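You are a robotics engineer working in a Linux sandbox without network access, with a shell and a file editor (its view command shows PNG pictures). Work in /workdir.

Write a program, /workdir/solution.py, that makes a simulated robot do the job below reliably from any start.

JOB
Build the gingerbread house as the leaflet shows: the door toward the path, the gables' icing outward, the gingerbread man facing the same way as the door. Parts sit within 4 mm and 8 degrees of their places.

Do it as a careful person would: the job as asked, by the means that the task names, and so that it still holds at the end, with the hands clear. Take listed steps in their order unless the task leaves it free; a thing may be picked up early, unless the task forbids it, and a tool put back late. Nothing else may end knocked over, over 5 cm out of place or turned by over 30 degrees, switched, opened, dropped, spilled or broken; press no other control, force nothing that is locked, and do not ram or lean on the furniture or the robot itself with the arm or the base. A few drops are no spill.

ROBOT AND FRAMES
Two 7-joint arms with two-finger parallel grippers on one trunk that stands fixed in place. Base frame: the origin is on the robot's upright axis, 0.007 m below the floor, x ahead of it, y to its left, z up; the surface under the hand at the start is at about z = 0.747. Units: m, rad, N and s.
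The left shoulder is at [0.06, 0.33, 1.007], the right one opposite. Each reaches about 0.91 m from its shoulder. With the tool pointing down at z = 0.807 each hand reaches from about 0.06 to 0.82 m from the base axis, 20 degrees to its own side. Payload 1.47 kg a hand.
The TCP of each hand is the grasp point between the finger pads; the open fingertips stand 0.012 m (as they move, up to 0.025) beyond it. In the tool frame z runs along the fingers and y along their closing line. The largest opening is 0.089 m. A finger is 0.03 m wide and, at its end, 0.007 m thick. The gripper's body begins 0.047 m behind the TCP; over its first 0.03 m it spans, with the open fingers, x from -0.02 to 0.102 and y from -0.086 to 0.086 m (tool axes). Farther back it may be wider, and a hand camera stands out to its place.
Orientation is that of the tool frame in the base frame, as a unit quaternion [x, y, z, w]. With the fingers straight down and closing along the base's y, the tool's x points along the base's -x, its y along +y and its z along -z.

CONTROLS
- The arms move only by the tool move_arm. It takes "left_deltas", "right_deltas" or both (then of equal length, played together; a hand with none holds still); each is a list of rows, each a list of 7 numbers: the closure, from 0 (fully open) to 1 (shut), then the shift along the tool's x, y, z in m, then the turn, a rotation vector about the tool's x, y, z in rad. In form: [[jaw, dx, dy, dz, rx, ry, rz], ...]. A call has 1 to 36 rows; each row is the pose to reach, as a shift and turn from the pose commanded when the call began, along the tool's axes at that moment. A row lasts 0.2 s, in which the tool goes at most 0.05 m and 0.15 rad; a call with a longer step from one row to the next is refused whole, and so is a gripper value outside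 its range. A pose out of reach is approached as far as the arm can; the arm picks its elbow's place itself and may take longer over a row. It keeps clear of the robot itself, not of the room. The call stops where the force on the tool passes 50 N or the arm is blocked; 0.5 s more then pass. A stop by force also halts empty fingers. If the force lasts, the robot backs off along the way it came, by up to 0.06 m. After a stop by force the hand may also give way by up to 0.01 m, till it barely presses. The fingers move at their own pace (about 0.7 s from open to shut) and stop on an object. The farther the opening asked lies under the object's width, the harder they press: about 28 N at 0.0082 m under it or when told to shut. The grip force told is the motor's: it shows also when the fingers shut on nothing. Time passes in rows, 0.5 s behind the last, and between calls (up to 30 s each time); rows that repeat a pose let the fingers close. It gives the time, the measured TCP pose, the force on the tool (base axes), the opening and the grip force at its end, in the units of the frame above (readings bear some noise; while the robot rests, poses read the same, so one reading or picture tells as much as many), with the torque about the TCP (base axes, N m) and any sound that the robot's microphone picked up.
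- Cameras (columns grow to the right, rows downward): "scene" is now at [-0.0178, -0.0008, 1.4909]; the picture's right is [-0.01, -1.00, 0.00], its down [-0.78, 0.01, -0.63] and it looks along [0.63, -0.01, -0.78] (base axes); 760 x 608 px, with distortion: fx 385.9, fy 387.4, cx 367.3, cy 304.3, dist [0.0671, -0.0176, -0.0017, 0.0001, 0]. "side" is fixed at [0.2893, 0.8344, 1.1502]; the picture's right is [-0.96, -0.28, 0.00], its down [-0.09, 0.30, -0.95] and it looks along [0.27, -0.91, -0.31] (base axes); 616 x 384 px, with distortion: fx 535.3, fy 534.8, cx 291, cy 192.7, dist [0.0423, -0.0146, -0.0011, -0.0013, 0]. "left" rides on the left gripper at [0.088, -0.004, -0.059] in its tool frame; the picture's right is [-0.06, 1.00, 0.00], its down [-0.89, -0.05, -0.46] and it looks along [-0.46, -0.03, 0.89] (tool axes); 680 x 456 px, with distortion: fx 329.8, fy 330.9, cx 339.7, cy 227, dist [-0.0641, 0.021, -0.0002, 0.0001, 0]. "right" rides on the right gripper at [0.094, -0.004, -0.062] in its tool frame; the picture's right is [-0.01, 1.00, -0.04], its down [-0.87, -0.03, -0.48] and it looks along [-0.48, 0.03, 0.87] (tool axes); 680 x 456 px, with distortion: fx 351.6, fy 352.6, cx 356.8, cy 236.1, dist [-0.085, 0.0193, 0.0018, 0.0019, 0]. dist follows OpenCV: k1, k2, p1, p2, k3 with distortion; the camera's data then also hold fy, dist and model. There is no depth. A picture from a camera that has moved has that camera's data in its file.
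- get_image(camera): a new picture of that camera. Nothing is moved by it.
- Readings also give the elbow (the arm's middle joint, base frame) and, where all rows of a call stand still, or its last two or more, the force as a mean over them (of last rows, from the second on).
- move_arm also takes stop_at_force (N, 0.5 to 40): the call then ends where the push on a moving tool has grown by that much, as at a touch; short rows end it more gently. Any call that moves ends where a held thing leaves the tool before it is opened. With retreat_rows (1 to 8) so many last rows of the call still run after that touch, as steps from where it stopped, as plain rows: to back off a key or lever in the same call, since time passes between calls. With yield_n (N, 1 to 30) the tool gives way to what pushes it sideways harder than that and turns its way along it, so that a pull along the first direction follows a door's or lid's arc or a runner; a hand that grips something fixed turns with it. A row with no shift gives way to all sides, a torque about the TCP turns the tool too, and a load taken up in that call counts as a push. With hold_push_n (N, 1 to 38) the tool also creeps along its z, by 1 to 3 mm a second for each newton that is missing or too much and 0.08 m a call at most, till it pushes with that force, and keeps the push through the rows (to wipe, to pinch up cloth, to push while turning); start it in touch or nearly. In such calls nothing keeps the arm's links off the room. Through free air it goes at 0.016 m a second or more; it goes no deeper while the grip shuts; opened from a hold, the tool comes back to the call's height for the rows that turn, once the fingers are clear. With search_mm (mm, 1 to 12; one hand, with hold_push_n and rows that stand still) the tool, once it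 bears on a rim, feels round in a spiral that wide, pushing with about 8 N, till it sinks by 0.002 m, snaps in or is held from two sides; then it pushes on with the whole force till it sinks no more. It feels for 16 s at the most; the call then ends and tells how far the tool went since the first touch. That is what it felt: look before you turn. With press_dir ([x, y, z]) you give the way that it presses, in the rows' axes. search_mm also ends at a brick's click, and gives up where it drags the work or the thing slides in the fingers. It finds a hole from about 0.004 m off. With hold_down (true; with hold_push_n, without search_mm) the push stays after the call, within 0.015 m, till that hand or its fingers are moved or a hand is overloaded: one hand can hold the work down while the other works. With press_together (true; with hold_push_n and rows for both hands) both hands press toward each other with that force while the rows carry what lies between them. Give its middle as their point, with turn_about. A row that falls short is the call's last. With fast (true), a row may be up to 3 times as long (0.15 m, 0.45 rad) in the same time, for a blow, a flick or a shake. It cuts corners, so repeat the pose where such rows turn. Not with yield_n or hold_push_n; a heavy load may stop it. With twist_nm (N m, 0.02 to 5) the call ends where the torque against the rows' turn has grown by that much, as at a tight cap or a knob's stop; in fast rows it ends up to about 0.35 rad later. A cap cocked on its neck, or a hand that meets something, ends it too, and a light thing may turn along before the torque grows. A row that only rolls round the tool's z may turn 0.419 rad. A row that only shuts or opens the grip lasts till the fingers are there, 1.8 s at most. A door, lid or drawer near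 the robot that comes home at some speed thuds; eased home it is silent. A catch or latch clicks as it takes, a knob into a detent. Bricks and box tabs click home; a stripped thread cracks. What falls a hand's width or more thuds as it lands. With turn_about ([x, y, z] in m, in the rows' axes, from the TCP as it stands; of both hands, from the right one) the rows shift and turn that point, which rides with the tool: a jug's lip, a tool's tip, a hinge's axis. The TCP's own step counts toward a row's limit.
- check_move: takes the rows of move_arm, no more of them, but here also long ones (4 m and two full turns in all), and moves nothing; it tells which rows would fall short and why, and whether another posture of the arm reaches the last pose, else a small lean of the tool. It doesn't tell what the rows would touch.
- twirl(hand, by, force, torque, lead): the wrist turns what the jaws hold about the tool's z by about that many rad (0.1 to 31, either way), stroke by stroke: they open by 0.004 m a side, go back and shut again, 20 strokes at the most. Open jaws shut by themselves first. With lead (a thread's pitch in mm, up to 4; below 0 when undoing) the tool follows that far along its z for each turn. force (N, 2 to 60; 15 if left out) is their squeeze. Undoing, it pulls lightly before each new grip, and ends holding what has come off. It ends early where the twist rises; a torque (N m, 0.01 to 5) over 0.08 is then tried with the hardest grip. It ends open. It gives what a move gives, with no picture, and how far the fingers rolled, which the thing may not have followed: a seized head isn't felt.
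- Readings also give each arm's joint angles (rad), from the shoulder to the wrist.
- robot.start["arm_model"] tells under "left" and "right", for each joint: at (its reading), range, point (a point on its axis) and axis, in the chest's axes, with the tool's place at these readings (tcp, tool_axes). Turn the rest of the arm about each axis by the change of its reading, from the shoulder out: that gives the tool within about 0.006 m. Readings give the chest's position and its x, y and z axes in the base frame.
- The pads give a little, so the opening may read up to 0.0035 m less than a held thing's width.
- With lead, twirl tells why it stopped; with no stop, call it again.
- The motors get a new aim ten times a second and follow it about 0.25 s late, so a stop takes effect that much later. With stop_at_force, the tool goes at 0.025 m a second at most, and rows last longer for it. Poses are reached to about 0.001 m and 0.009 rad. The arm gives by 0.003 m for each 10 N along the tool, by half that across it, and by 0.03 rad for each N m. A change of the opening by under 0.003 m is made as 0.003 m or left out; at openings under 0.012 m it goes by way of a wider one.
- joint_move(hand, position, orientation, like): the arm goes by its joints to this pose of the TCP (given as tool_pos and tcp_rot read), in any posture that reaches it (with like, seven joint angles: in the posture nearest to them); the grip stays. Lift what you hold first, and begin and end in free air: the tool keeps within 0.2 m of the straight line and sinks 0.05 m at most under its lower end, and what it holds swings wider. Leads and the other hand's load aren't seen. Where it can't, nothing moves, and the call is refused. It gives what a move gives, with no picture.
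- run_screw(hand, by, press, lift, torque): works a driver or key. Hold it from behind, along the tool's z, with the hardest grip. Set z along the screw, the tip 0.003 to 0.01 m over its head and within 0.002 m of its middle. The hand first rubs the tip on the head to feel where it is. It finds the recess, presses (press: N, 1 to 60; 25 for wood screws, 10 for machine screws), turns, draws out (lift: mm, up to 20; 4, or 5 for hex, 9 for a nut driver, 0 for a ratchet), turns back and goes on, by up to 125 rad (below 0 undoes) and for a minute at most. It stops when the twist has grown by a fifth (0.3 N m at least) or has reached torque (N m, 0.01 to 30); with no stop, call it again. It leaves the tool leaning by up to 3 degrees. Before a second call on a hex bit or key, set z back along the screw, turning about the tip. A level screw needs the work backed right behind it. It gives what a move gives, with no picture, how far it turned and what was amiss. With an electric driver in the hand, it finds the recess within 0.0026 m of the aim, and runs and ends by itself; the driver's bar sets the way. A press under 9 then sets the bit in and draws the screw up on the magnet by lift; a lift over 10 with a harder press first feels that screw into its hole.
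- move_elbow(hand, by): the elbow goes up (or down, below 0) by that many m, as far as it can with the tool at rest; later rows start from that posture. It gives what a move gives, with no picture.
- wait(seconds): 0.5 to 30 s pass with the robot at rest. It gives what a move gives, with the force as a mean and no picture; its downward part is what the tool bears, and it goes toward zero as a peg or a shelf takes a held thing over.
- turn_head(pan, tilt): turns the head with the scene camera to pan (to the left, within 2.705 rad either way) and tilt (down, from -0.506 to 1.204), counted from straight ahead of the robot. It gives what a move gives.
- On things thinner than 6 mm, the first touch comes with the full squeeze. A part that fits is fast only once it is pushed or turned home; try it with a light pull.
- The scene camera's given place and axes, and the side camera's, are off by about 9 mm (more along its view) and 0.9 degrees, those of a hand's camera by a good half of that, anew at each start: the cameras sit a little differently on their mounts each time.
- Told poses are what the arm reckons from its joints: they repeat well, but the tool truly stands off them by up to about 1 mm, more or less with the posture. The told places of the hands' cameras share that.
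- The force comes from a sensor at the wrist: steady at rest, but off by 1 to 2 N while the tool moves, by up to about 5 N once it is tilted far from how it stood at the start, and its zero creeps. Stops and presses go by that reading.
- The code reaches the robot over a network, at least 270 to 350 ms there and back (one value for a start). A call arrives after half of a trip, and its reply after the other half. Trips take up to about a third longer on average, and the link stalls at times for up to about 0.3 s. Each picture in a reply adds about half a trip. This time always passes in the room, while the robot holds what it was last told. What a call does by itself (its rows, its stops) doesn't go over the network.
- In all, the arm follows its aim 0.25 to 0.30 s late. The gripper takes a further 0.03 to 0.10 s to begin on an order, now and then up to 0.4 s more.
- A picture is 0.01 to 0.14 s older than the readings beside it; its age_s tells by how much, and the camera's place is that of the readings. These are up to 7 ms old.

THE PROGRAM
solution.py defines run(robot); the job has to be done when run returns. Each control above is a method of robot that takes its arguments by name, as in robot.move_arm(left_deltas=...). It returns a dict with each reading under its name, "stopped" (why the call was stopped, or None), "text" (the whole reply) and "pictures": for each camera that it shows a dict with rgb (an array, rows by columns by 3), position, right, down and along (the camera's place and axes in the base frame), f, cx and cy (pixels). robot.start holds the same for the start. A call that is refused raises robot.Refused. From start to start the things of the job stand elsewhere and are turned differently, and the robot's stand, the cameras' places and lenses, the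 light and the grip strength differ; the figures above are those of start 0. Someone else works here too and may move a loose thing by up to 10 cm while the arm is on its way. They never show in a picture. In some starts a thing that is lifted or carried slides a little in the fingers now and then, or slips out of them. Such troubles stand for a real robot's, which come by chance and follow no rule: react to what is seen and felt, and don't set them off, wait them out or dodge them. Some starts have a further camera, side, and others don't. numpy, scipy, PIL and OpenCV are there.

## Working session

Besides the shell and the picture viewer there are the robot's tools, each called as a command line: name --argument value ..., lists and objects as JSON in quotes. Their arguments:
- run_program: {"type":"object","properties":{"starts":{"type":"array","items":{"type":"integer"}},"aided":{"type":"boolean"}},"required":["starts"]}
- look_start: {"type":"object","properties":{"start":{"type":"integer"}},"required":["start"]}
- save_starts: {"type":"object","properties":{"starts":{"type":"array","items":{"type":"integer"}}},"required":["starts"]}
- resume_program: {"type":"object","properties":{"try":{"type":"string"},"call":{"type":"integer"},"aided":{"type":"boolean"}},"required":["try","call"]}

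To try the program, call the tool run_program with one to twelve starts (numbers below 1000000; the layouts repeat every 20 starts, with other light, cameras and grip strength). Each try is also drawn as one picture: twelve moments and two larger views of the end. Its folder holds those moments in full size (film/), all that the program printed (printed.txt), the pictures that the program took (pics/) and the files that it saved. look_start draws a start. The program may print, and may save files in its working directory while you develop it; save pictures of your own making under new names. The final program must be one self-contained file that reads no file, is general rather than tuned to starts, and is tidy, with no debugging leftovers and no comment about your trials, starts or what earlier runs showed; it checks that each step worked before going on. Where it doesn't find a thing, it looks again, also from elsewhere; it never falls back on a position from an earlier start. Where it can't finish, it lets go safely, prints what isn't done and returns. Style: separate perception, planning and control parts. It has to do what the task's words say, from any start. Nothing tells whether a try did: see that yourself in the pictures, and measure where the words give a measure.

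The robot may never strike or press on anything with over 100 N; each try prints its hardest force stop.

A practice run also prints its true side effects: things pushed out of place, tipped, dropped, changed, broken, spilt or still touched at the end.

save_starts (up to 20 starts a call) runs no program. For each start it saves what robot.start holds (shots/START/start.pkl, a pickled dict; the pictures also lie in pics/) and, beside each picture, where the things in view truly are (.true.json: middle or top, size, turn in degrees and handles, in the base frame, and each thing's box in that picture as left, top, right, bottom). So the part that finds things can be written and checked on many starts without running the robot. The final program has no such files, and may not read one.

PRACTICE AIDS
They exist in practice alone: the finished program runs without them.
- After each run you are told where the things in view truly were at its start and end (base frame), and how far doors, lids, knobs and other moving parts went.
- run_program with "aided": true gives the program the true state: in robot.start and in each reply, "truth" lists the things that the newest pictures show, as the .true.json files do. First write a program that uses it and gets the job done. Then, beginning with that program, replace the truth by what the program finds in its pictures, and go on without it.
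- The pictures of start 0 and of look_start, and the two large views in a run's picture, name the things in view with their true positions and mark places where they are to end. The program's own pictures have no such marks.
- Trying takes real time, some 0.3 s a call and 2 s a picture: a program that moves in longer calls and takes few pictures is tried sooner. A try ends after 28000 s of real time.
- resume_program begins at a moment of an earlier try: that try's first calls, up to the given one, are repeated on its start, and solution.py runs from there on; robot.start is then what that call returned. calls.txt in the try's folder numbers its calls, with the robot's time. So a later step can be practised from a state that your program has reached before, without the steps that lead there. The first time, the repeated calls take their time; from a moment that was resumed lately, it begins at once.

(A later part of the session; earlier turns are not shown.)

```bash
cd /workdir && cat src/35_grips.py src/40_control.py
```

```text
@dataclass(eq=False)
class Grip:
    """The tool's pose in the part's frame, the width between the pads, and the opening that frees it."""
    tool: np.ndarray
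    width: float
    opening: float
    penalty: float


@dataclass(eq=False)
class Move:
    """A part is taken at its origin and comes down along the entry. With a grip of no width it is dragged."""
    part: Thing
    side: str
    grip: Grip
    origin: np.ndarray
    entry: list
    final: bool
    cost: float

    @property
    def tools(self):
        return [where @ self.grip.tool for where in (self.origin, self.entry[-1])]

    def resembles(self, other):
        return self.side == other.side and all(angle_between(a, b) < 20 and length((a - b)[:3, 3]) < 0.1
                                               for a, b in zip(self.tools, other.tools))


def gaps(points, tool, opening):
    """How far the fingers, and the gripper's body, stay from the points."""
    boxes = gripper_boxes(opening)
    local = carried(inverse(tool), points)
    local = local[((local > boxes.min((0, 1)) - 0.012) & (local < boxes.max((0, 1)) + 0.012)).all(1)]
    outside = np.maximum(np.maximum(boxes[:, :1] - local, local - boxes[:, 1:]), 0)
    distances = np.sqrt(dot(outside, outside).min(1, initial=1.0))
    return distances[:-3].min(), distances[-3:].min()


def floor_gaps(tool, opening, level):
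    """How far the fingers, and the gripper's body, stay above the level."""
    heights = (gripper_boxes(opening) * tool[2, :3]).min(1).sum(1) + tool[2, 3] - level
    return heights[:-3].min(), heights[-3:].min()


def crowding(finger, body):
    if finger < 0.001 or body < 0.004:
        return IMPOSSIBLE
    return 1.5 * ramp(finger, 0.004, 0.001) + 2 * ramp(body, 0.012, 0.004)


def crowding_along(tools, grip, points, table):
    """The cost of the tightest of the tool poses; at the last one the fingers also open and draw back."""
    states = [(tools[-1], grip.opening), (tools[-1] @ shift(z=-HOVER), grip.opening),
              *((tool, grip.width) for tool in tools)]
    cost = max(crowding(*floor_gaps(tool, opening, table)) for tool, opening in states)
    for tool, opening in states:
        cost = cost if cost >= IMPOSSIBLE else max(cost, crowding(*gaps(points, tool, opening)))
    return cost


@cache
def grips(shape):
    found, cell = [], 0.001
    for pinch in shape.pinches:
        patch = np.insert(filling(pinch.outline, cell), 1, 0, axis=1)
        opening = pinch.width + 2 * pinch.play
        for angle, offset in itertools.product(pinch.angles, pinch.offsets):
            frame = pose(position=patch.mean(0)) @ turn("y", angle) @ shift(x=offset)
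            local = carried(inverse(frame), patch)
            local = local[np.abs(local[:, 0]) < 0.015]
            local = local[np.argsort(local[:, 2])]
            for rank, area in enumerate(pinch.areas):
                covered = local[:round(area / cell ** 2)]
                if len(covered) < round(area / cell ** 2) or np.ptp(carried(frame, covered)[:, 0]) < 0.0029:
                    continue
                tool = pinch.frame @ frame @ shift(z=covered[-1, 2] + cell / 2 - fingertip(pinch.width))
                penalty = pinch.penalty + 0.5 * rank + 25 * abs(covered[:, 0].mean() + offset) + 5 * abs(offset)
                found += [Grip(way, pinch.width, opening, penalty) for way in (tool, tool @ turn("z", 180))
                          if min(gaps(shape.skin, way, opening)) > 0.002
                          and min(gaps(shape.skin, way, pinch.width + 0.003)) > 0.0004]
    return found


def holding_costs(scene, part, way):
    """For each arm: the cost of each grip along a way that ends where the part rests, turned in each same way."""
    options, headroom = grips(part.shape), Headroom(scene)
    tools = np.array(way)[:, None, None] @ np.array(part.shape.same)[:, None] @ np.array([g.tool for g in options])
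    awkward = {side: np.maximum(strain(side, tools).max(0), headroom.strain(side, tools[-1])) for side in SHOULDERS}
    points, middle = scene.points(without=[part]), carried(way[-1], part.shape.middle)
    distances = length(points - middle)
    points = np.concatenate([points[distances < 0.09], thinned(points[distances < 0.38], 0.008)])
    crowded = np.full(tools.shape[1:3], IMPOSSIBLE)
    for same, k in np.argwhere(np.minimum(*awkward.values()) < IMPOSSIBLE):
        crowded[same, k] = crowding_along(tools[:, same, k], options[k], points, scene.table)
    return {side: awkward[side] + crowded for side in SHOULDERS}


def free_spots(scene, near, count=14):
    """Free level places among the fixtures, well off the house."""
    grid = np.array([(x, y, 0) for x in np.arange(0.25, 0.8, 0.015) for y in np.arange(-0.6, 0.6, 0.015)])
    grid = grid[scene.inset(grid) > 0.03]
    grid = grid[(np.abs(carried(inverse(scene.fixture(BASE).pose), grid)[:, :2]) > (0.17, 0.13)).any(1)]
    grid[:, 2] = scene.ground(grid)
    rooms = np.zeros(len(grid))
    for margin in (0.03, 0.04, 0.05, 0.065, 0.08):
        relief = Relief(scene, margin)
        level = scene.ground(grid[:, None] + np.insert(arc(margin - 0.01), 2, 0, axis=1)).min(1) > grid[:, 2] - 0.002
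        rooms[level & (relief.heights[relief.cells(grid)] < grid[:, 2] + 0.002)] = margin
    spots = []
    for k in np.argsort(0.1 * length(grid - near) - rooms):
        if rooms[k] and len(spots) < count and all(length(grid[k] - spot) > 0.06 for spot in spots):
            spots.append(grid[k])
    return spots


def resting_costs(scene, part):
    """Poses in which the part can be set down for a while, and for each arm the cost of each grip in each."""
    shape, options = part.shape, grips(part.shape)
    rest = replace(scene, parts=[other for other in scene.parts if other is not part])
    spots, yaws = free_spots(rest, part.middle), [turn("z", yaw) for yaw in range(0, 360, 20)]
    around, under, headroom = Relief(rest, 0.02), Relief(rest, 0.004), Headroom(rest)
    places, costs = [], {side: [] for side in SHOULDERS}
    for down in shape.stands:
        tipped = resting(shape, down)
        skin = carried(tipped, shape.skin)
        poses = np.array([pose(position=spot) @ yaw for spot in spots for yaw in yaws]).reshape(-1, 4, 4)
        feet = skin[skin[:, 2] < 0.001] @ poses[:, :3, :3].transpose(0, 2, 1) + poses[:, None, :3, 3]
        poses = poses[(around.clearance(poses, thinned(skin, 0.008)) > -0.002)
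                      & (np.abs(scene.ground(feet) - feet[..., 2]).max(1) < 0.002)] @ tipped
        crowded = np.full((len(poses), len(options)), IMPOSSIBLE)
        for k, grip in enumerate(options):
            cost = crowding(*floor_gaps(tipped @ grip.tool, grip.width, 0.0))
            if cost < IMPOSSIBLE:
                clear = under.clearance(poses @ grip.tool, gripper_points(grip.opening)) > 0.0005
                crowded[clear, k] = cost
        free = np.nonzero(crowded < IMPOSSIBLE)
        tools = poses[free[0]] @ np.array([grip.tool for grip in options])[free[1]]
        for side in SHOULDERS:
            costs[side].append(crowded + 3 * length(poses[:, :3, 3] - part.middle)[:, None])
            costs[side][-1][free] += headroom.strain(side, tools)
        places.append(poses)
    return np.concatenate(places), {side: np.concatenate(costs[side]) for side in SHOULDERS}


def lowered(place):
    return [shift(z=LIFT) @ place, place]


def entry_to(shape, base, place):
    """The way in to a place on the base. A wall has little room between the gables: it comes from the side, turned."""
    way, outward = lowered(place), np.sign(place[0, 3])
    if shape is SIDE_WALL:
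        way = [shift(x=0.055 * outward) @ way[0] @ turn("z", 25), way[0] @ turn("z", 25), *way]
    if shape in (MAN, TREE):
        way = [shift(0.014 * outward, -0.022) @ way[0], *way]
    return [base.pose @ step for step in way]


def adapted(shape, place, base, house):
    """Gables go to the outer side of their grooves, a wall midway between them, and a roof panel over their lips."""
    if shape is ROOF_PANEL:
        return place @ shift(x=-0.0022)
    if shape in GABLES:
        return place @ shift(y=-0.0005)
    if shape is SIDE_WALL:
        middle = np.mean([carried(inverse(base.pose), part.middle)[1] for part in house[:len(GABLES)]])
        return shift(y=middle - RIDGE_Y) @ place
    return place


def trial_path(side, start, tools):
    """A plain path through the tool poses, to ask the arm about."""
    share, path = np.linspace(0, 1, 9), [start]
    for tool in tools:
        above = shift(z=0.04) @ tool @ shift(z=-HOVER)
        path += [*blended(side, path[-1], above, np.linspace(path[-1][:3, 3], above[:3, 3], 9), share), tool, above]
    return path[1:]


def in_the_way(scene, part, entry, settled):
    """The parts, other than the settled ones, that this one would meet when lifted or along the entry."""
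    ways = [lowered(part.pose), entry] if entry else [lowered(part.pose)]
    points = np.concatenate([carried(step, part.shape.skin) for way in ways for step in in_steps(way[::-1], 0.003)])
    return [other for other in scene.parts
            if other is not part and other not in settled and other.holds(points, 0.002).sum() > 3]


def moves(scene, part, entry):
    """Moves that bring the part nearer to the end of the entry, or without one to a free place; the best first."""
    shape, options = part.shape, grips(part.shape)
    if shape is STICK:  # of all its rolls, the level one suits the fingers best
        part.pose = part.pose @ turn("z", bearing(part.pose[2]))
    penalties = np.array([grip.penalty for grip in options])
    taking = holding_costs(scene, part, lowered(part.pose))

    def move(side, k, way, final, cost):
        return Move(part, side, options[k], part.pose @ shape.same[taking[side][:, k].argmin()], way, final, cost)

    found, onward = [], {}
    for side, giving in holding_costs(scene, part, entry).items() if entry else ():
        onward[side] = giving.min(0)
        totals = taking[side].min(0) + penalties + onward[side]
        found += [move(side, k, [step @ shape.same[giving[:, k].argmin()] for step in entry], True, totals[k])
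                  for k in np.flatnonzero(totals < IMPOSSIBLE)]
    found.sort(key=cost_of)
    while found and found[0].cost < REGRIP + 1:
        yield found.pop(0)

    places, costs = resting_costs(scene, part)
    worth = REGRIP * (places[:, 2, 2] < 0.9)
    for _ in range(4 * bool(entry and len(places))):
        worth = REGRIP + np.min([(costs[side] + penalties + onward[side]).min(1) for side in SHOULDERS], 0)
        onward = {side: np.minimum(onward[side], (costs[side] + worth[:, None]).min(0)) for side in SHOULDERS}
    for side in SHOULDERS if len(places) else ():
        totals = taking[side].min(0) + penalties + costs[side] + worth[:, None]
        found += [move(side, k, lowered(places[place]), False, totals[place, k])
                  for place, k in enumerate(totals.argmin(1)) if totals[place, k] < IMPOSSIBLE]
    yield from sorted(found, key=cost_of)


def presses(scene, part):
    """Grips that set the shut fingertips on top of the part, near its middle."""
    points, around = part.points, thinned(scene.points(without=[part]), 0.006)
    for spot in [part.middle, *(0.55 * part.middle + 0.45 * thinned(points, 0.04))]:
        top = points[length((points - spot)[:, :2]) < 0.012, 2].max()
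        for yaw, tilt in itertools.product(range(0, 360, 30), (0, -18, 18, -36, 36)):
            tool = pose(position=spot) @ turn("z", yaw) @ turn("y", 180 + tilt) @ shift(z=-fingertip(0))
            tool = shift(z=-floor_gaps(tool, 0, top)[0]) @ tool
            grip = Grip(inverse(part.pose) @ tool, 0, 0, 80 * length((spot - part.middle)[:2]))
            if crowding_along([tool], grip, around, scene.table) < IMPOSSIBLE:
                yield grip


def drags(scene, part):
    """Moves that slide the part to where it can be gripped, the shortest first; last, those that may not help."""
    def snags(way):
        return sum(other.holds(skin + way, 0.002).sum() for other in scene.things(without=[part]))

    skin, around = thinned(part.points, 0.004) + 0.001 * UP, thinned(scene.points(without=[part]), 0.006)
    options, headroom, stuck = list(presses(scene, part)), Headroom(scene), min(snags(0), 5) + 5
    directions = [heading(bearing(scene.fixture(BASE).pose[:, 0]) + angle) for angle in range(0, 360, 15)]
    doubtful = []
    for before, distance in itertools.pairwise((0, 0.02, 0.035, 0.055, 0.08, 0.12, 0.16) if options else ()):
        directions = [direction for direction in directions
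                      if scene.inset([part.middle + distance * direction]) > min(scene.inset([part.middle]), 0) - 0.02
                      and all(snags(way) < stuck for way in beads(before * direction, distance * direction, 0.004))]
        found = []
        for direction in directions:
            way = [part.pose, pose(position=distance * direction) @ part.pose]
            onward = min(100, *(costs.min() for costs in holding_costs(scene, part, lowered(way[1])).values()))
            tools = np.array(way)[:, None] @ np.array([grip.tool for grip in options])
            for side in SHOULDERS:
                costs = onward + headroom.strain(side, tools).max(0) + [grip.penalty for grip in options]
                free = (k for k in np.argsort(costs) if costs[k] < IMPOSSIBLE
                        and crowding_along(tools[:, k], options[k], around, scene.table) < IMPOSSIBLE)
                found += [Move(part, side, options[k], way[0], way, False, costs[k]) for k in itertools.islice(free, 1)]
        found.sort(key=cost_of)
        doubtful[:0] = [move for move in found if move.cost >= 100]
        yield from (move for move in found if move.cost < 100)
    yield from doubtful


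def cost_of(move):
    return move.cost


def next_moves(scene, step):
    """Moves toward filling the step's place, the best first. What is in the way is set aside before."""
    (shape, place), base, house = STEPS[step], scene.fixture(BASE), scene.house()
    entry = entry_to(shape, base, adapted(shape, place, base, house))
    parts = [part for part in scene.parts if part.shape is shape and part not in house]
    for _ in scene.parts:
        hindrances = [in_the_way(scene, part, entry, house[:step]) for part in parts]
        if not all(hindrances):
            parts = [part for part, others in zip(parts, hindrances) if not others]
            break
        parts, entry = min(hindrances, key=len), None
    yield from heapq.merge(*(moves(scene, part, entry) for part in parts), key=cost_of)
    for part in parts:
        yield from drags(scene, part)


def ways_to_set_down(scene, part, side, grip):
    """Entries to free places for a part that is held by the grip, the best first."""
    places, costs = resting_costs(scene, part)
    costs = costs[side][:, grips(part.shape).index(grip)] + REGRIP * (places[:, 2, 2] < 0.9)
    return [lowered(places[k]) for k in np.argsort(costs) if costs[k] < IMPOSSIBLE]


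# ======================================================================================
# Control
# ======================================================================================

SQUEEZE = 0.0055  # an opening so far under a part's width holds it without breaking it
MOST_ROWS = 36
PARKED_JOINTS = (-0.6, -0.5, 0.0, 2.2, 0.0, 1.4, -1.8)


class Trouble(Exception):
    """A step did not go as planned."""


class Arm:
    """One arm. Rows count from the commanded pose, which is tracked as aim; pose is the measured one."""

    def __init__(self, robot, side):
        self.robot, self.side = robot, side
        self.read(robot.start)
        self.aim = self.pose
        self.opening = FULL_OPENING
        self.holding = False

    def read(self, reply):
        rotation = Rotation.from_quat(reply[f"{self.side}_tcp_rot"]).as_matrix()
        self.pose = pose(rotation, reply[f"{self.side}_tool_pos"])
        self.width = reply[f"{self.side}_width"]
        self.squeeze = reply[f"{self.side}_gripper_force"]
        self.twist = abs(reply[f"{self.side}_joint angles"][2])

    def deltas(self, poses):
        jaw = np.clip(1 - self.opening / FULL_OPENING, 0, 1)
        steps = inverse(self.aim) @ np.array(poses)
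        turns = Rotation.from_matrix(steps[:, :3, :3]).as_rotvec()
        for before, this in zip(turns, turns[1:]):  # count on past half a turn
            this[:] = min(this, this - 2 * np.pi * unit(this), key=lambda option: length(option - before))
        return {f"{self.side}_deltas": np.c_[np.full(len(steps), jaw), steps[:, :3, 3], turns].tolist()}

    def can_follow(self, poses):
        rows = in_steps([self.aim, *poses], 0.05)
        rows = [rows[k] for k in np.unique(np.linspace(0, len(rows) - 1, MOST_ROWS).round().astype(int))]
        try:
            return "fall short" not in self.robot.check_move(**self.deltas(rows))["text"]
        except self.robot.Refused:
            return False

    def follow(self, poses, step=0.04, touch=None):
        """Moves through the poses and settles. With touch (N) it stops at such a push, and tells whether it did."""
        rows = in_steps([self.aim, *poses], step)
        rows += rows[-1:] * 2
        while rows:
            call = list(itertools.takewhile(lambda row: angle_between(row, self.aim) < 170, rows[:MOST_ROWS]))
            if self.send(call, stop_at_force=touch) if touch else self.send(call):
                return True
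            rows = rows[len(call):]
        return False

    def stroke(self, way):
        """Moves slowly by the way while the fingertips bear down lightly."""
        count = int(np.ceil(length(way) / 0.028))
        for _ in range(count):
            rows = [self.aim] * 6 + in_steps([self.aim, pose(position=way / count) @ self.aim], 0.001)
            self.send(rows, hold_push_n=4, press_dir=(-self.aim[2, :3]).tolist())
            self.aim = self.pose

    def send(self, rows, **options):
        try:
            reply = self.robot.move_arm(**self.deltas(rows), **options)
        except self.robot.Refused as refusal:
            raise Trouble(f"a move was refused: {refusal}") from None
        self.read(reply)
        stopped, travel = reply["stopped"] or "", (rows[-1] - self.aim)[:3, 3]
        touched, error = "as much as was asked" in stopped, difference(self.pose, rows[-1], rows[-1][:3, 3])
        arrived = not stopped and "out of reach" not in reply["text"] and length(error[:3]) < 0.008
        if arrived:  # the joints stick a little, so one reading moves the aim only part of the way
            gains = np.repeat([min(0.3 + 5 * length(travel), 0.8), 0.2], 3)
            self.aim = about(rows[-1][:3, 3], screw(gains * error)) @ rows[-1]
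        elif touched and angle_between(self.aim, rows[-1]) < 2:
            self.aim = pose(position=unit(travel) * dot((self.pose - self.aim)[:3, 3], unit(travel))) @ self.aim
        else:
            self.aim = self.pose
        if self.holding and ("left the tool" in stopped or self.squeeze < 2.5):
            self.holding = False
            raise Trouble("the part slipped out of the fingers")
        if not (arrived or touched):
            raise Trouble(f"the {self.side} arm was held up")
        return touched

    def work_upward(self, height):
        """Rises bit by bit, as far as joints at their ends allow each time."""
        for _ in range(20):
            if self.aim[2, 3] < height - 0.02:
                with suppress(Trouble):
                    self.follow([shift(z=0.04) @ self.aim])

    def untwist(self):
        """Goes to its parking place by the joints, which undoes the twist that the upper arm gathers over time."""
        target = parking(self.side)
        try:
            self.read(self.robot.joint_move(hand=self.side, position=target[:3, 3].tolist(), like=list(PARKED_JOINTS),
                                            orientation=Rotation.from_matrix(target[:3, :3]).as_quat().tolist()))
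        except self.robot.Refused as refusal:
            raise Trouble(f"a move was refused: {refusal}") from None
        self.aim = self.pose

    @property
    def parked(self):
        return length((self.pose - parking(self.side))[:3, 3]) < 0.02

    def unwind(self):
        """Turns the wrist away from the end of its range."""
        model = self.robot.start["arm_model"][self.side]
        wound = model["at"][6] * np.sign(np.dot(model["axis"][6], model["tool_axes"][2]))
        self.follow([self.aim @ turn("z", np.degrees(np.clip(wound, -1.8, 1.8) - wound))])

    def open(self, opening):
        self.holding = False
        if abs(opening - self.opening) > 0.001:
            self.opening = opening
            self.send([self.aim] * 2)

    def close_on(self, width):
        """Grips, and tells whether something of that width is between the pads."""
        self.open(width - SQUEEZE)
        self.holding = self.squeeze > 4 and abs(self.width - width) < 0.004
        return self.holding


class Arms:
    """Both arms: one works while the other is parked."""

    def __init__(self, robot, scene):
        self.scene = scene
        self.both = {side: Arm(robot, side) for side in SHOULDERS}

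    def take_turn(self, side):
        arm = self.both[side]
        self.park(self.other(side))
        if arm.twist > 1.2 and not arm.holding:
            self.park(arm)
        return arm

    def other(self, side):
        return next(arm for arm in self.both.values() if arm.side != side)

    def park(self, arm):
        try:
            if not arm.parked:
                arm.follow(self.path(arm, parking(arm.side)))
        except Trouble:
            arm.work_upward(parking(arm.side)[2, 3])
        if arm.twist > 0.35 or not arm.parked:
            arm.untwist()

    def path(self, arm, target, load=None):
        for path in itertools.islice(routes(arm.side, self.scene, arm.aim, target, arm.opening, load), 4):
            if arm.can_follow(path[1:]):
                return path[1:]
        raise Trouble(f"the {arm.side} arm found no way")

    def go(self, arm, target):
        """Takes an empty hand to the target, if need be by way of its parking place."""
        try:
            arm.follow(self.path(arm, target))
        except Trouble:
            self.park(arm)
            arm.follow(self.path(arm, target))

    def carry(self, arm, target, load):
        """Travels gently with a load (points in the tool frame), and tells whether that touched something."""
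        return arm.follow(self.path(self.take_turn(arm.side), target, load), 0.012, touch=3.5)
```

```bash
cd /workdir && cat src/50_survey.py src/60_job.py
```

```text
# ======================================================================================
# The job
# ======================================================================================

WORK_AREA = rectangle(0.5, 0.7, 0.65)
# Viewpoints round the base, as the wrist's roll, the slant, the side and the distance.
CALIBRATION_VIEWS = ((2.2, 35, -20, 0.30), (1.1, 12, -90, 0.26), (0, 12, 180, 0.32), (0, 35, 0, 0.30),
                     (-1.1, 38, 70, 0.27), (-2.2, 8, 0, 0.30))
# Viewpoints over a stretch of table, as the place along it, the slant and the side.
SCAN_VIEWS = ((-0.09, 30, -90), (-0.06, 10, 0), (-0.09, 35, 70), (0, 28, 180), (0.08, 35, -90), (0.06, 5, 0),
              (0.08, 35, 90), (0, 30, 0))
ROUND_VIEWS = ((0, 52, 0), (0, 12, 45), (0, 52, 90), (0, 30, 135), (0, 52, 180), (0, 12, 225), (0, 52, 270),
               (0, 30, 315))


class Surveyor:
    """Takes pictures and keeps the scene up to date."""

    def __init__(self, robot, scene, arms):
        self.robot, self.scene, self.arms = robot, scene, arms
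        self.cameras = {name: Camera() for name in ("scene", *SHOULDERS)}
        self.mounts = {side: inverse(arm.pose) @ camera_pose(robot.start["pictures"][side])
                       for side, arm in arms.both.items()}

    def picture(self, arm):
        picture = self.robot.get_image(camera=arm.side)["pictures"][arm.side]
        arm.pose = camera_pose(picture) @ inverse(self.mounts[arm.side])
        return View(picture, self.cameras[arm.side], Thing(gripper(round(arm.width, 3), False), arm.pose))

    def head_picture(self, pan, tilt):
        self.robot.turn_head(pan=pan, tilt=tilt)
        return View(self.robot.get_image(camera="scene")["pictures"]["scene"], self.cameras["scene"])

    def face(self, arm, target, slant, azimuth, distance, roll=None):
        """Points a hand's camera at the target from about that side, and tells whether it could."""
        options = viewpoints(arm.side, self.scene, arm.aim, self.mounts[arm.side], arm.opening, target, slant,
                             azimuth, distance, roll)
        for tool in itertools.islice(options, 6):
            with suppress(Trouble):
                self.arms.go(arm, tool)
                return True
        return False

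    def look(self, arm, *viewpoint):
        """A list with the view from there, or an empty one."""
        return [self.picture(arm)] if self.face(arm, *viewpoint) else []

    def find_fixtures(self):
        """Finds the base, the boards and the leaflet, and corrects the hands' cameras on the base."""
        scene = self.scene
        for pan, tilt in ((0, 0.9), (0.35, 0.8), (-0.35, 0.8), (0, 1.1), (0, 0.65)):
            view, scene.fixtures = self.head_picture(pan, tilt), []
            for shape in (BASE, RACK_BOARD, ROOF_BOARD, LEAFLET):
                scene.fixtures += filter(None, [find_fixture(shape, [view], WORK_AREA, scene.table, scene.fixtures)])
            if scene.fixture(BASE) and self.calibrate():
                return
        raise Trouble("the house base was not found")

    def calibrate(self):
        base, views = self.scene.fixture(BASE), []
        for side, outward in (("right", -1), ("left", 1)):
            arm, home = self.arms.take_turn(side), bearing(SHOULDERS[side] - base.middle)
            for roll, slant, azimuth, distance in CALIBRATION_VIEWS:
                views += self.look(arm, base.middle, slant, home + outward * azimuth, distance, -outward * roll)
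        found = calibrated(base, views)
        if found:
            offset, self.scene.table = (found.middle - base.middle)[:2], found.pose[2, 3] - SLAB
            for thing in self.scene.fixtures:
                thing.pose = shift(*offset, self.scene.table - thing.points[:, 2].min()) @ thing.pose
            base.pose = found.pose
        return bool(found)

    def scan(self, frame, tour):
        """Views of a stretch of table along the frame's y, and its corners. Parts that are gone are struck off."""
        scene, centre = self.scene, frame[:3, 3]
        arm = self.arms.take_turn(min(SHOULDERS, key=lambda side: length(SHOULDERS[side] - centre)))
        views = [view for place, slant, azimuth in tour for view in self.look(
            arm, carried(frame, (0, place, 0.03)), slant, bearing(frame[:3, 0]) + azimuth, 0.27)]
        for fixture in scene.fixtures:
            if fixture.shape is not LEAFLET and length(fixture.middle - centre) < 0.2:
                self.relocate(fixture, views)
        for part in [part for part in scene.parts if length(part.middle - centre) < 0.2]:
            if self.confirm(part, views) is False:
                scene.parts.remove(part)
        return views, carried(frame, np.insert(rectangle(0.18, 0.23 if tour is SCAN_VIEWS else 0.18), 2, 0, axis=1))[:, :2]

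    def search(self, near=None):
        """Finds the missing parts: first near the given point, then on the boards, then all over the table."""
        scene = self.scene
        rounds = [[(board.pose, SCAN_VIEWS) for board in map(scene.fixture, (ROOF_BOARD, RACK_BOARD)) if board]]
        rounds += [[(shift(x, y, scene.table), SCAN_VIEWS)] for y in (0, 0.33, -0.33) for x in (0.62, 0.35)]
        if near is not None:
            rounds.sort(key=lambda frames: min((length((frame[:3, 3] - near)[:2]) for frame, _ in frames), default=0))
            rounds.insert(0, [(pose(scene.fixture(BASE).pose[:3, :3], (*near[:2], scene.table)), ROUND_VIEWS)])
        rounds += [[(frame @ turn("z", 25), tour) for frame, tour in frames] for frames in rounds[:3]]
        scene.unseen = 0.11
        for frames in rounds:
            find_parts(scene, [self.scan(*frame) for frame in frames])
            if not scene.missing():
                scene.unseen = 0.0
                return
        raise Trouble("not found: " + ", ".join(shape.name for shape in scene.missing()))

    def find_afresh(self, shape):
        """Forgets the loose parts of that shape and searches for them."""
        house = self.scene.house()
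        for part in [part for part in self.scene.parts if part.shape is shape and part not in house]:
            self.scene.parts = [other for other in self.scene.parts if other is not part]
            self.search(part.middle)

    def call_witness(self, arm, part):
        """Brings the other hand to where it sees a held part's side."""
        other = self.arms.other(arm.side)
        home, normal = bearing(SHOULDERS[other.side] - part.middle), bearing(arm.pose[:3, 1])
        off = (home - normal + 90) % 180 - 90
        self.scene.visitors = [Thing(gripper(round(arm.width, 3), True), arm.pose), part]
        self.face(other, part.middle, 58, home - off + np.clip(off, -45, 45), 0.3)
        self.scene.visitors = []

    def confirm(self, part, views):
        """Whether the part is about where it was thought to be, which corrects that; None if too little shows."""
        others = self.scene.things(without=[part])
        share = visible_share(part, views, others)
        if share < HIDDEN:
            return None
        found = refitted(part, views, others)
        rigour = min(1, share / GLIMPSED) if len(views) > 1 else 1 / (1 + part.false_alarms)
        confirmed = bool(found.score > rigour * DOUBTFUL)
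        if confirmed:
            part.pose = found.pose
        return confirmed

    def seems_moved(self, part, views):
        before = copy(part)
        moved = self.confirm(part, views) is False or apart(part, before) > 0.0025
        part.pose = before.pose
        return moved

    def confirm_base(self, views, others=()):
        """Whether the base is about where it was thought to be, which corrects that."""
        scene = self.scene
        base = scene.fixture(BASE)
        found = fitted(base, views, [*scene.things(without=[base]), *others], STANDING, (8, 5, 3, 2))
        if found.score > DOUBTFUL:
            scene.move(base, found.pose)
        return found.score > DOUBTFUL

    def relocate(self, fixture, views):
        found = refitted_fixture(fixture, views, self.scene.things(without=[fixture]), self.scene.table)
        if found.score > DOUBTFUL:
            self.scene.move(fixture, found.pose)


# Shifts (along and across the part) to try, in turn, when it lands on a rim.
FEELING = ((0, 0), (0, 1), (0, -1), (1, 0), (-1, 0), (1, 1), (-1, -1), (1, -1), (-1, 1), (0, 2), (0, -2), (2, 0),
           (-2, 0))


class Builder:
    """Fills the places in the leaflet's order, one checked move at a time."""

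    def __init__(self, robot):
        self.scene = Scene(table=0.745, unseen=0.17)
        self.arms = Arms(robot, self.scene)
        self.surveyor = Surveyor(robot, self.scene, self.arms)
        self.held = None  # the part in the fingers, with its pose in the tool frame
        self.failures = []  # moves that went wrong

    def build(self):
        for arm in self.arms.both.values():
            arm.unwind()
            self.arms.park(arm)
        self.surveyor.find_fixtures()
        self.surveyor.search()
        attempts = [0] * len(STEPS)
        while None in self.scene.house() or not self.inspect():
            step = self.scene.house().index(None)
            attempts[step] += 1
            if attempts[step] > 14:
                raise Trouble(f"the {STEPS[step][0].name} would not go in its place")
            self.advance(step)

    def advance(self, step):
        """Moves a part into the step's place, or to where it can be gripped better, or out of the way."""
        move = self.choose(step, self.failures) or self.choose(step, [])
        if move is None:
            print(f"{STEPS[step][0].name}: it cannot be gripped where it seems to be")
            return self.surveyor.find_afresh(STEPS[step][0])
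        arm = self.arms.both[move.side]
        try:
            if not move.grip.width:
                return self.drag(arm, move)
            self.take(arm, move)
            self.put(arm, move)
        except Trouble as trouble:
            print(f"{move.part.shape.name}: {trouble}")
            self.failures.append(move)
            self.recover(arm, move)
        else:
            self.check(arm, move.part)

    def choose(self, step, avoided):
        """The best move that its arm can make and that is unlike the avoided ones, or None."""
        refused = []
        for move in next_moves(self.scene, step):
            if len(refused) < 25 and not any(map(move.resembles, refused + avoided)):
                arm = self.arms.take_turn(move.side)
                if arm.can_follow(trial_path(arm.side, arm.aim, move.tools)):
                    return move
                refused.append(move)
        return None

    def drag(self, arm, move):
        start, end = move.tools
        arm.open(move.grip.opening)
        self.arms.go(arm, start @ shift(z=-HOVER))
        if not arm.follow([start, shift(z=-0.012) @ start], 0.003, touch=2.5):
            raise Trouble("the fingers missed it")
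        arm.stroke((end - start)[:3, 3])
        self.release(arm, move.grip)
        self.surveyor.search(carried(move.entry[-1], move.part.shape.middle))

    def take(self, arm, move):
        part, grip = move.part, move.grip
        tool = inverse(part.pose) @ move.origin @ grip.tool
        arm.open(grip.opening)
        self.arms.go(arm, part.pose @ tool @ shift(z=-HOVER))
        for back in (0.038, 0.0):
            if not self.surveyor.confirm(part, [self.surveyor.picture(arm)]):
                part.false_alarms += 1
                raise Trouble("it is not where it was")
            ahead = part.pose @ tool @ shift(z=(inverse(part.pose @ tool) @ arm.aim)[2, 3])
            if arm.follow([ahead, part.pose @ tool @ shift(z=-back)], 0.008, touch=4):
                if length((arm.aim - part.pose @ tool)[:3, 3]) > 0.003:
                    raise Trouble("the fingers met something")
                arm.follow([shift(z=0.001) @ arm.aim])
        if not arm.close_on(grip.width):
            raise Trouble("the fingers missed it")
        x, _, z = (inverse(arm.pose) @ part.pose @ tool)[:3, 3]
        self.scene.parts.remove(part)
        self.held = Thing(squeezed(part.shape, grip), shift(x, 0, z) @ inverse(grip.tool))
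        arm.follow([shift(z=LIFT) @ arm.aim], 0.005)

    def tool_for(self, place):
        return place @ inverse(self.held.pose)

    def load(self, arm):
        return Thing(self.held.shape, arm.pose @ self.held.pose)

    def sight(self, arm, at_base):
        """Measures the held part, and the base with it. The other hand looks too, unless it is parked."""
        scene, surveyor, base = self.scene, self.surveyor, self.scene.fixture(BASE)
        own, *views = [surveyor.picture(hand) for hand in (arm, self.arms.other(arm.side)) if not hand.parked]
        part = self.load(arm)
        for view in views:
            view.visitor = Thing(gripper(round(arm.width, 3), True), arm.pose)
        others = [*scene.things(without=[base]), part]
        with_base = [view for view in (own, *views) if at_base and visible_share(base, [view], others) > HIDDEN / 2]
        if with_base and not surveyor.confirm_base(with_base[:1], [part]):
            surveyor.relocate(base, with_base)
            raise Trouble("the base is not where it was")
        for view in with_base[1:]:
            anchor(view, base, others)
        found = fitted_in_hand(part, arm.pose, [own, *views], scene.things())
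        if views and found.score < 0.7 * DOUBTFUL:
            raise Trouble("it does not show as it was gripped")
        self.held.pose = inverse(arm.pose) @ found.pose

    def carry(self, arm, place):
        """Brings the held part to the place; if it touches something on the way, it has slid down."""
        for _ in range(4):
            if not self.arms.carry(arm, self.tool_for(place), self.held.points):
                return
            arm.follow([shift(z=0.012) @ arm.aim], 0.005)
            self.surveyor.call_witness(arm, self.load(arm))
            self.sight(arm, False)
        raise Trouble("it keeps meeting something on its way")

    def put(self, arm, move):
        base, shape = self.scene.fixture(BASE), move.part.shape
        *way, seat = [inverse(base.pose) @ place for place in move.entry]
        self.carry(arm, shift(z=0.02) @ move.entry[0])
        self.surveyor.call_witness(arm, self.load(arm))
        self.sight(arm, move.final)
        tools = [self.tool_for(place) for place in move.entry]
        slid = apart(self.held, Thing(shape, inverse(move.grip.tool))) > 0.005
        if move.final and slid and crowding_along(tools, move.grip, self.scene.points(), self.scene.table) >= IMPOSSIBLE:
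            raise Trouble("it has slid too far in the fingers")
        if not arm.can_follow(tools):
            self.arms.take_turn(arm.side)
        for place in way:
            if arm.follow([self.tool_for(base.pose @ place)], 0.006, touch=4):
                raise Trouble("it met something on its way in")
            self.sight(arm, move.final)
        along, across = {STICK: (0.0006, 0.0006), SIDE_WALL: (0.0004, 0.001)}.get(shape, (0.0015, 0.001))
        for x, y in FEELING:
            aside = pose(position=(base.pose @ seat)[:3, :3] @ (x * along, y * across, 0) * (1, 1, 0))
            height = self.lower(arm, aside @ base.pose @ seat)
            if height < 0.0045 or not move.final:
                break
            arm.follow([shift(z=max(0.003, LIFT - height)) @ arm.aim], 0.004)
            self.sight(arm, True)
        else:
            raise Trouble("it does not go in")
        move.part.pose = base.pose @ seat
        self.scene.parts.append(move.part)
        self.release(arm, move.grip)

    def lower(self, arm, place):
        """Lowers the held part until it touches, and tells how high over the place it stays."""
        tool = self.tool_for(place)
        arm.follow([shift(z=max(0.0, (arm.aim - tool)[2, 3])) @ tool], 0.004)
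        if not arm.follow([shift(z=-0.007) @ tool], 0.0012, touch=4):
            raise Trouble("nothing bears it")
        return (arm.pose - tool)[2, 3]

    def release(self, arm, grip):
        self.held = None
        arm.open(grip.opening)
        arm.follow([arm.aim @ shift(z=-HOVER)], 0.012)

    def recover(self, arm, move):
        """Ends with free fingers and with all parts found."""
        if arm.holding:
            with suppress(Trouble):
                self.set_aside(arm, move)
        near = move.part.middle if self.held is None else self.load(arm).middle
        with suppress(Trouble):
            if arm.holding:
                arm.follow([shift(z=-0.2) @ arm.aim], 0.002, touch=3)
        with suppress(Trouble):
            self.release(arm, move.grip)
        self.surveyor.search(near)

    def set_aside(self, arm, move):
        """Backs out of the entry, and sets the held part down on a free place."""
        self.arms.take_turn(arm.side)
        distances = [apart(self.load(arm), Thing(move.part.shape, place)) for place in move.entry[:-1]]
        if min(distances) < 0.035:
            arm.follow([self.tool_for(place) for place in move.entry[np.argmin(distances)::-1]], 0.006, touch=8)
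        move.part.pose = self.load(arm).pose
        for entry in ways_to_set_down(self.scene, move.part, arm.side, move.grip)[:4]:
            if arm.can_follow(trial_path(arm.side, arm.aim, [self.tool_for(entry[-1])])):
                return self.put(arm, replace(move, entry=entry, final=False))

    def check(self, arm, part):
        """Looks at a part that was just let go, and at its neighbours."""
        scene, surveyor = self.scene, self.surveyor
        outward = part.middle - carried(scene.fixture(BASE).pose, (0, RIDGE_Y - 0.005, 0))
        views = [surveyor.picture(arm)]
        views += surveyor.look(self.arms.take_turn(arm.side), part.middle, 40, bearing(outward), 0.23)
        surveyor.confirm_base(views)
        doubted = surveyor.confirm(part, views) is False
        if not doubted and mistaken(part, views, scene.things(without=[part])):
            scene.parts = [other for other in scene.parts
                           if other is not part and {other.shape, part.shape} != set(GABLES)]
        neighbours = [other for other in scene.parts if 0 < length(other.middle - part.middle) < 0.12]
        if doubted or scene.missing() or any(surveyor.seems_moved(other, views) for other in neighbours):
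            surveyor.search(part.middle)

    def inspect(self):
        """Looks at the house from all sides, and tells whether all parts are in their places."""
        self.surveyor.search(carried(self.scene.fixture(BASE).pose, (0, RIDGE_Y / 2, 0)))
        return None not in self.scene.house()

    def finish(self):
        for arm in self.arms.both.values():
            with suppress(Trouble):
                self.arms.park(arm)
        undone = [shape.name for (shape, _), part in zip(STEPS, self.scene.house()) if part is None]
        print("Not in place: " + ", ".join(undone) if undone else "The gingerbread house is built.")


def run(robot):
    builder = Builder(robot)
    try:
        builder.build()
    except Trouble as trouble:
        print(f"Stopped: {trouble}.")
    builder.finish()
```

```bash
cd /workdir && cat dev/trace.py dev/fault.py dev/snap.py dev/ed.py dev/brief.sh dev/lg.sh build.py; ls; ls dev
```

```text
import pickle as _pk, time as _time, traceback as _tb
np.set_printoptions(precision=1,suppress=True,linewidth=200)
_LOG=[];_S=dict(t=0,n=0,truth=None,q={},b=None,wait=0);_PICS={};_SNAP=[]
def log(*a): _LOG.append('%d %.0f '%(_S['n'],_S['t'])+' '.join(' '.join(map(str,a)).split()))
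def _q(side): return 'q%s'%np.array(_S['q'].get(side,[]))
class Recorder:
    def __init__(s,robot): s.r=robot;s.start=robot.start;s.Refused=robot.Refused;s.rec=[]
    def __getattr__(s,name):
        def f(**kw):
            _S['n']+=1;t=_time.time()
            try: rep=getattr(s.r,name)(**kw)
            except s.Refused as e: log('REFUSED',e);raise
            _S['wait']+=_time.time()-t
            s.rec.append((_S['n'],name,kw,{k:v for k,v in rep.items() if k not in('pictures',)}));_S['t']=rep.get('time',_S['t'])
            if name=='joint_move': log('untwist',kw['hand'],_q(kw['hand']),'>',np.array(rep[kw['hand']+'_joint angles']))
            for side in SHOULDERS:
                if side+'_joint angles' in rep: _S['q'][side]=rep[side+'_joint angles']
            if name=='get_image':
                _S['truth']=rep.get('truth');p=rep['pictures'][kw['camera']]
                _PICS[_S['n']]=dict(p,cam=kw['camera'],rgb=cv2.imencode('.webp',p['rgb'],[cv2.IMWRITE_WEBP_QUALITY,101])[1] if 0 else cv2.imencode('.png',p['rgb'],[cv2.IMWRITE_PNG_COMPRESSION,1])[1])
            if name=='check_move' and 'fall short' in rep['text']:
                x=rep['text'];log('veto',x[:5],x[x.find('(')+1:].split(';')[0].replace('(1 is at the shoulder)',''),_q(x.split()[0]))
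            if name!='check_move':
                snd=[l for l in rep['text'].split('\n') if 'sound' in l.lower() or 'heard' in l.lower()]
                if snd or (rep.get('stopped') and 'as much as' not in rep['stopped']) or 'out of reach' in rep['text']: log('!!',rep.get('stopped'),snd,'OOR' if 'out of reach' in rep['text'] else '')
            return rep
        return f
def _snap(kind,views=(),**extra):
    sc=_S['b'].scene
    _SNAP.append(dict(kind=kind,n=_S['n'],table=sc.table,unseen=sc.unseen,fixtures=[(t.shape.name,t.pose) for t in sc.fixtures],parts=[(t.shape.name,t.pose) for t in sc.parts],
        views=[(v.n,v.told,v.visitor.pose if v.visitor else None) for v in views],truth=_S['truth'],**extra))
def _vs(thing):
    c=[t for t in _S['truth'] or [] if t['name'].split()[-1]==thing.shape.name.split()[-1]]
    if not c: return 'tilt %.1f'%np.degrees(np.arccos(min(1,thing.pose[2,2])))
    t=min(c,key=lambda t:length(t['centre']-thing.middle))
    return 'T-me %s tilt %d/%.1f'%(((t['centre']-thing.middle)@thing.pose[:3,:3]*1e3),t.get('tilt',0),np.degrees(np.arccos(min(1,thing.pose[2,2]))))
def _d(a,b,c,R):
    d=difference(a,b,c);return '%s%s'%(d[:3]@R*1e3,np.degrees(d[3:]@R))
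def _wrap(cls,name):
    def deco(g):
        f=getattr(cls,name) if cls else globals()[name]
        def h(*a,**k): return g(f,*a,**k)
        setattr(cls,name,h) if cls else globals().__setitem__(name,h)
    return deco
@_wrap(Builder,'build')
def _(f,s): _S['b']=s;return f(s)
@_wrap(View,'__init__')
def _(f,s,p,c,hand=None):
    f(s,p,c,hand);s.n=_S['n']
    if hand: _PICS[s.n].update(tool=hand.pose,width=_S['b'].arms.both[_PICS[s.n]['cam']].width)
@_wrap(Builder,'choose')
def _(f,s,step,*a):
    log('=====',step,STEPS[step][0].name);_snap('plan',step=step);t=_time.time();m=f(s,step,*a)
    if m is None: log('NO MOVE');return m
    T=m.origin@m.grip.tool;U=m.entry[-1]@m.grip.tool
    log('plan',m.side,m.part.shape.name,'w%.0f pen%.1f cost %.1f tilt %.0f>%.0f'%(m.grip.width*1e3,m.grip.penalty,m.cost,np.degrees(np.arccos(-T[2,2].clip(-1,1))),np.degrees(np.arccos(-U[2,2].clip(-1,1)))),'from',m.part.middle*1e3,'' if m.final else 'REGRIP %s'%(m.entry[-1][:3,3]*1e3),'%.0fs'%(_time.time()-t),_q(m.side));return m
@_wrap(None,'refitted')
def _(f,th,views,others):
    _snap('refit',views,name=th.shape.name,pose=th.pose);r=f(th,views,others);log('refit',th.shape.name,len(views),'%.2f'%r.score,_d(r.pose,th.pose,th.middle,th.pose[:3,:3]),_vs(r));return r
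@_wrap(None,'refitted_fixture')
def _(f,th,views,*a):
    r=f(th,views,*a);log('fixture',th.shape.name,len(views),'%.2f'%r.score,_d(r.pose,th.pose,th.middle,th.pose[:3,:3]));return r
@_wrap(None,'fitted_in_hand')
def _(f,th,tool,views,others):
    _snap('hand',views,name=th.shape.name,pose=th.pose,tool=tool,edges=th.shape.edges);r=f(th,tool,views,others);log('hand',len(views),'%.2f'%r.score,_d(r.pose,th.pose,th.middle,th.pose[:3,:3]),_vs(r));return r
@_wrap(None,'mistaken')
def _(f,th,views,others):
    r=f(th,views,others)
    if len(th.shape.icing): log('icing',r,'%.1f'%icing_evidence(th,views,others),[round(float(w.score),1) for s in (GABLES if th.shape in GABLES else [th.shape]) for w in decorations(th,s,views,others)])
    return r
@_wrap(Surveyor,'confirm_base')
def _(f,s,views,o=()):
    b=s.scene.fixture(BASE);P=b.pose;_snap('base',views);r=f(s,views,o);log('base',r,'sh %.2f'%visible_share(b,views,[*s.scene.things(without=[b]),*o]),'%.2f'%support(b,views,[*s.scene.things(without=[b]),*o]),_d(b.pose,P,b.middle,P[:3,:3]));return r
@_wrap(Builder,'lower')
def _(f,s,arm,place):
    r=f(s,arm,place);log('lower %.1f'%(r*1e3),'err',_d(arm.pose@s.held.pose,place,place[:3,3],place[:3,:3]),_q(arm.side));return r
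@_wrap(Arm,'close_on')
def _(f,s,w):
    r=f(s,w);log('close',r,s.width,s.squeeze);return r
@_wrap(Arms,'carry')
def _(f,s,arm,target,load):
    r=f(s,arm,target,load);log('carry','TOUCHED' if r else 'ok',arm.pose[:3,3]*1e3);return r
@_wrap(Surveyor,'scan')
def _(f,s,frame,*a):
    old=list(s.scene.parts);r=f(s,frame,*a);_snap('scan',r[0],corners=r[1])
    log('scan',frame[:3,3]*1e3,len(r[0]),'lost',[p.shape.name for p in old if p not in s.scene.parts]);return r
@_wrap(None,'adopt')
def _(f,scene,guesses,views,least):
    old=list(scene.parts);f(scene,guesses,views,least)
    if scene.missing() or len(old)<11: log('stage',len(guesses),least)
    for p in scene.parts:
        if p not in old: log('found',p.shape.name,p.middle*1e3,'up',p.pose[2,:3].round(2).tolist(),'%.2f %.2f %.2f'%(support(p,views,scene.things(without=[p])),credibility(p,views,scene.things(without=[p])),p.score))
@_wrap(None,'anchor')
def _(f,view,base,others):
    P=view.told;f(view,base,others);log('anchor',_d(view.told,P,base.middle,base.pose[:3,:3]),'slant %.0f'%np.degrees(np.arccos(-view.pose[2,2])))
@_wrap(Trouble,'__init__')
def _(f,s,*a): log('TROUBLE',*a);return f(s,*a)
@_wrap(Builder,'finish')
def _(f,s):
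    b=s.scene.fixture(BASE)
    log('final',[(sh.name[:4],((p.middle-carried(b.pose@pl,sh.middle))@b.pose[:3,:3]*1e3).round(1).tolist()) for (sh,pl),p in zip(STEPS,s.scene.house()) if p])
    return f(s)
_run=run
def run(robot):
    r=Recorder(robot);t=_time.time()
    try: _run(r)
    except Exception: _LOG.append(_tb.format_exc());print(_tb.format_exc()[-600:])
    finally:
        log('END real %.0f waiting %.0f pics %d'%(_time.time()-t,_S['wait'],len(_PICS)));open('log.txt','w').write('\n'.join(_LOG)+'\n');sv=_S['b'].surveyor
        _pk.dump(dict(rec=r.rec,snaps=_SNAP,cams={k:(c.correction,c.white) for k,c in sv.cameras.items()},mounts=sv.mounts),open('rec.pkl','wb'))
        ks=list(_PICS)
        for i in range(0,len(ks),50): _pk.dump({k:_PICS[k] for k in ks[i:i+50]},open('pics%d.pkl'%(i//50),'wb'))
_F=dict(rng=None,armed=False,done=set())
@_wrap(Builder,'advance')
def _(f,s,step):
    if _F['rng'] is None: _F['rng']=np.random.default_rng(int(s.scene.table*1e7))
    _F['armed']=step not in _F['done'] and _F['rng'].random()<0.55;_F['done'].add(step);return f(s,step)
@_wrap(Arms,'carry')
def _(f,s,arm,target,load=None):
    if load is None or not _F['armed']: return f(s,arm,target,load)
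    _F['armed']=False;path=next(routes(arm.side,s.scene,arm.aim,target,arm.opening,load));rows=in_steps(path,.012)
    k=_F['rng'].integers(1,len(rows)+1);log('!! INJECT %d/%d'%(k,len(rows)));arm.follow(rows[:k],.012,touch=3.5)
    o=arm.opening;arm.open(min(o+.012,.089));raise Trouble('injected drop')
from data import *
NAMED={s.name:s for s in SH.values()}
class Run:
    def __init__(s,name):
        s.dir=glob.glob(f'/workdir/runs/{name}')[0];s.__dict__.update(pickle.load(open(s.dir+'/rec.pkl','rb')));s.pics={}
        for f in glob.glob(s.dir+'/pics*.pkl'): s.pics.update(pickle.load(open(f,'rb')))
        s.cameras={k:Camera(*v) for k,v in s.cams.items()}
    def rgb(s,n): return cv2.imdecode(s.pics[n]['rgb'],1)
    def view(s,n,told=None,visitor=None):
        p=s.pics[n];v=View(dict(p,rgb=s.rgb(n)),s.cameras[p['cam']],Thing(gripper(round(p['width'],3),False),p['tool']) if 'tool' in p else None);v.n=n
        if told is not None: v.told=told
        if visitor is not None: v.visitor=Thing(gripper(.008,True),visitor)
        return v
    def find(s,kind,n,name=None): return next(x for x in s.snaps if x['kind']==kind and x['n']==n and name in(None,x.get('name')))
    def get(s,kind,n=None,name=None):
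        x=kind if isinstance(kind,dict) else s.find(kind,n,name)
        sc=Scene(x['table'],[Thing(NAMED[k],P) for k,P in x['fixtures']],[Thing(NAMED[k],P) for k,P in x['parts']],unseen=x['unseen'])
        return sc,[s.view(*v) for v in x['views']],x
    def sheet(s,ns,out='/tmp/a.png',cols=2):
        save(out,[s.rgb(n) for n in ns],cols)
def sub(f,*pairs):
    f='/workdir/'+f;s=open(f).read()
    for a,b in zip(pairs[::2],pairs[1::2]):
        assert s.count(a)==1,(f,s.count(a),a[:70])
        s=s.replace(a,b)
    open(f,'w').write(s)
def between(f,start,end,new):
    f='/workdir/'+f;s=open(f).read();assert s.count(start)==1,(s.count(start),start)
    i=s.index(start);j=s.index(end,i+1) if end else len(s)
    open(f,'w').write(s[:i]+new+s[j:])
#!/bin/bash
# brief.sh RUNPREFIX : unusual events only
for d in /workdir/runs/$1*; do echo "== $(basename $d) $(grep -c ' lower ' $d/log.txt) lowers, $(grep -c ' plan ' $d/log.txt) plans, $(grep -c ' scan ' $d/log.txt) scans"; grep -E "REGRIP|TROUBLE|!!|NO MOVE|TOUCHED|lost \['|Error|icing True" $d/log.txt | grep -v -E "injected|INJECT|left the tool" | sed 's/ q\[.*//; s/from \[[^]]*\]//; s/REGRIP.*/REGRIP/' | cut -c1-130 | awk '{k=$0; sub(/^[0-9]+ [0-9]+ /,"",k); if(k==p){n++}else{if(n)print "   x"n+1; n=0; print}; p=k} END{if(n)print "   x"n+1}'; done
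#!/bin/bash
awk -v a=$2 -v b=$3 '$1>=a && $1<=b' /workdir/runs/$1/log.txt | grep -v -E " stage | untwist | veto |=====|${4:-zzzz}" | sed 's/ q\[.*//' | cut -c1-160
import glob,sys
def text(extra=()):
    return ''.join(open(f).read() for f in sorted(glob.glob('/workdir/src/*.py'))).rstrip()+'\n'+''.join('\n\n'+open(f).read() for f in extra)
if __name__=='__main__':
    open('/workdir/solution.py','w').write(text(sys.argv[1:]))
open('/workdir/dev/lib.py','w').write(text())
build.py
dev
pics
runs
shots
solution.py
src
start0
tab.py
base.py
brief.sh
cal.pkl
collect.py
data.py
drops.py
drops0.pkl
drops1.pkl
ed.py
fault.py
fit.pkl
geo0.py
lg.sh
lib.py
m2.py
m3.py
m4.py
m_base.py
meas.py
opt_outline.py
par.sh
pbase.pkl
pbase2.pkl
pleft.pkl
probe1.py
proto.py
proto_arm.py
resume.py
sheet.py
snap.py
t1.py
t_cal.py
t_cal3.py
t_cal4.py
t_cal5.py
t_col.py
t_drops.py
t_f.py
t_fing.py
t_fing2.py
t_fit.py
t_fix.py
t_hand.py
t_hands.py
t_head.py
t_ice.py
t_model.py
t_parts.py
t_plan.py
t_plan2.py
t_refit.py
t_roof.py
t_roof2.py
t_scans.py
trace.py
track.py
v1.py
v2.py
v_drops.py
```

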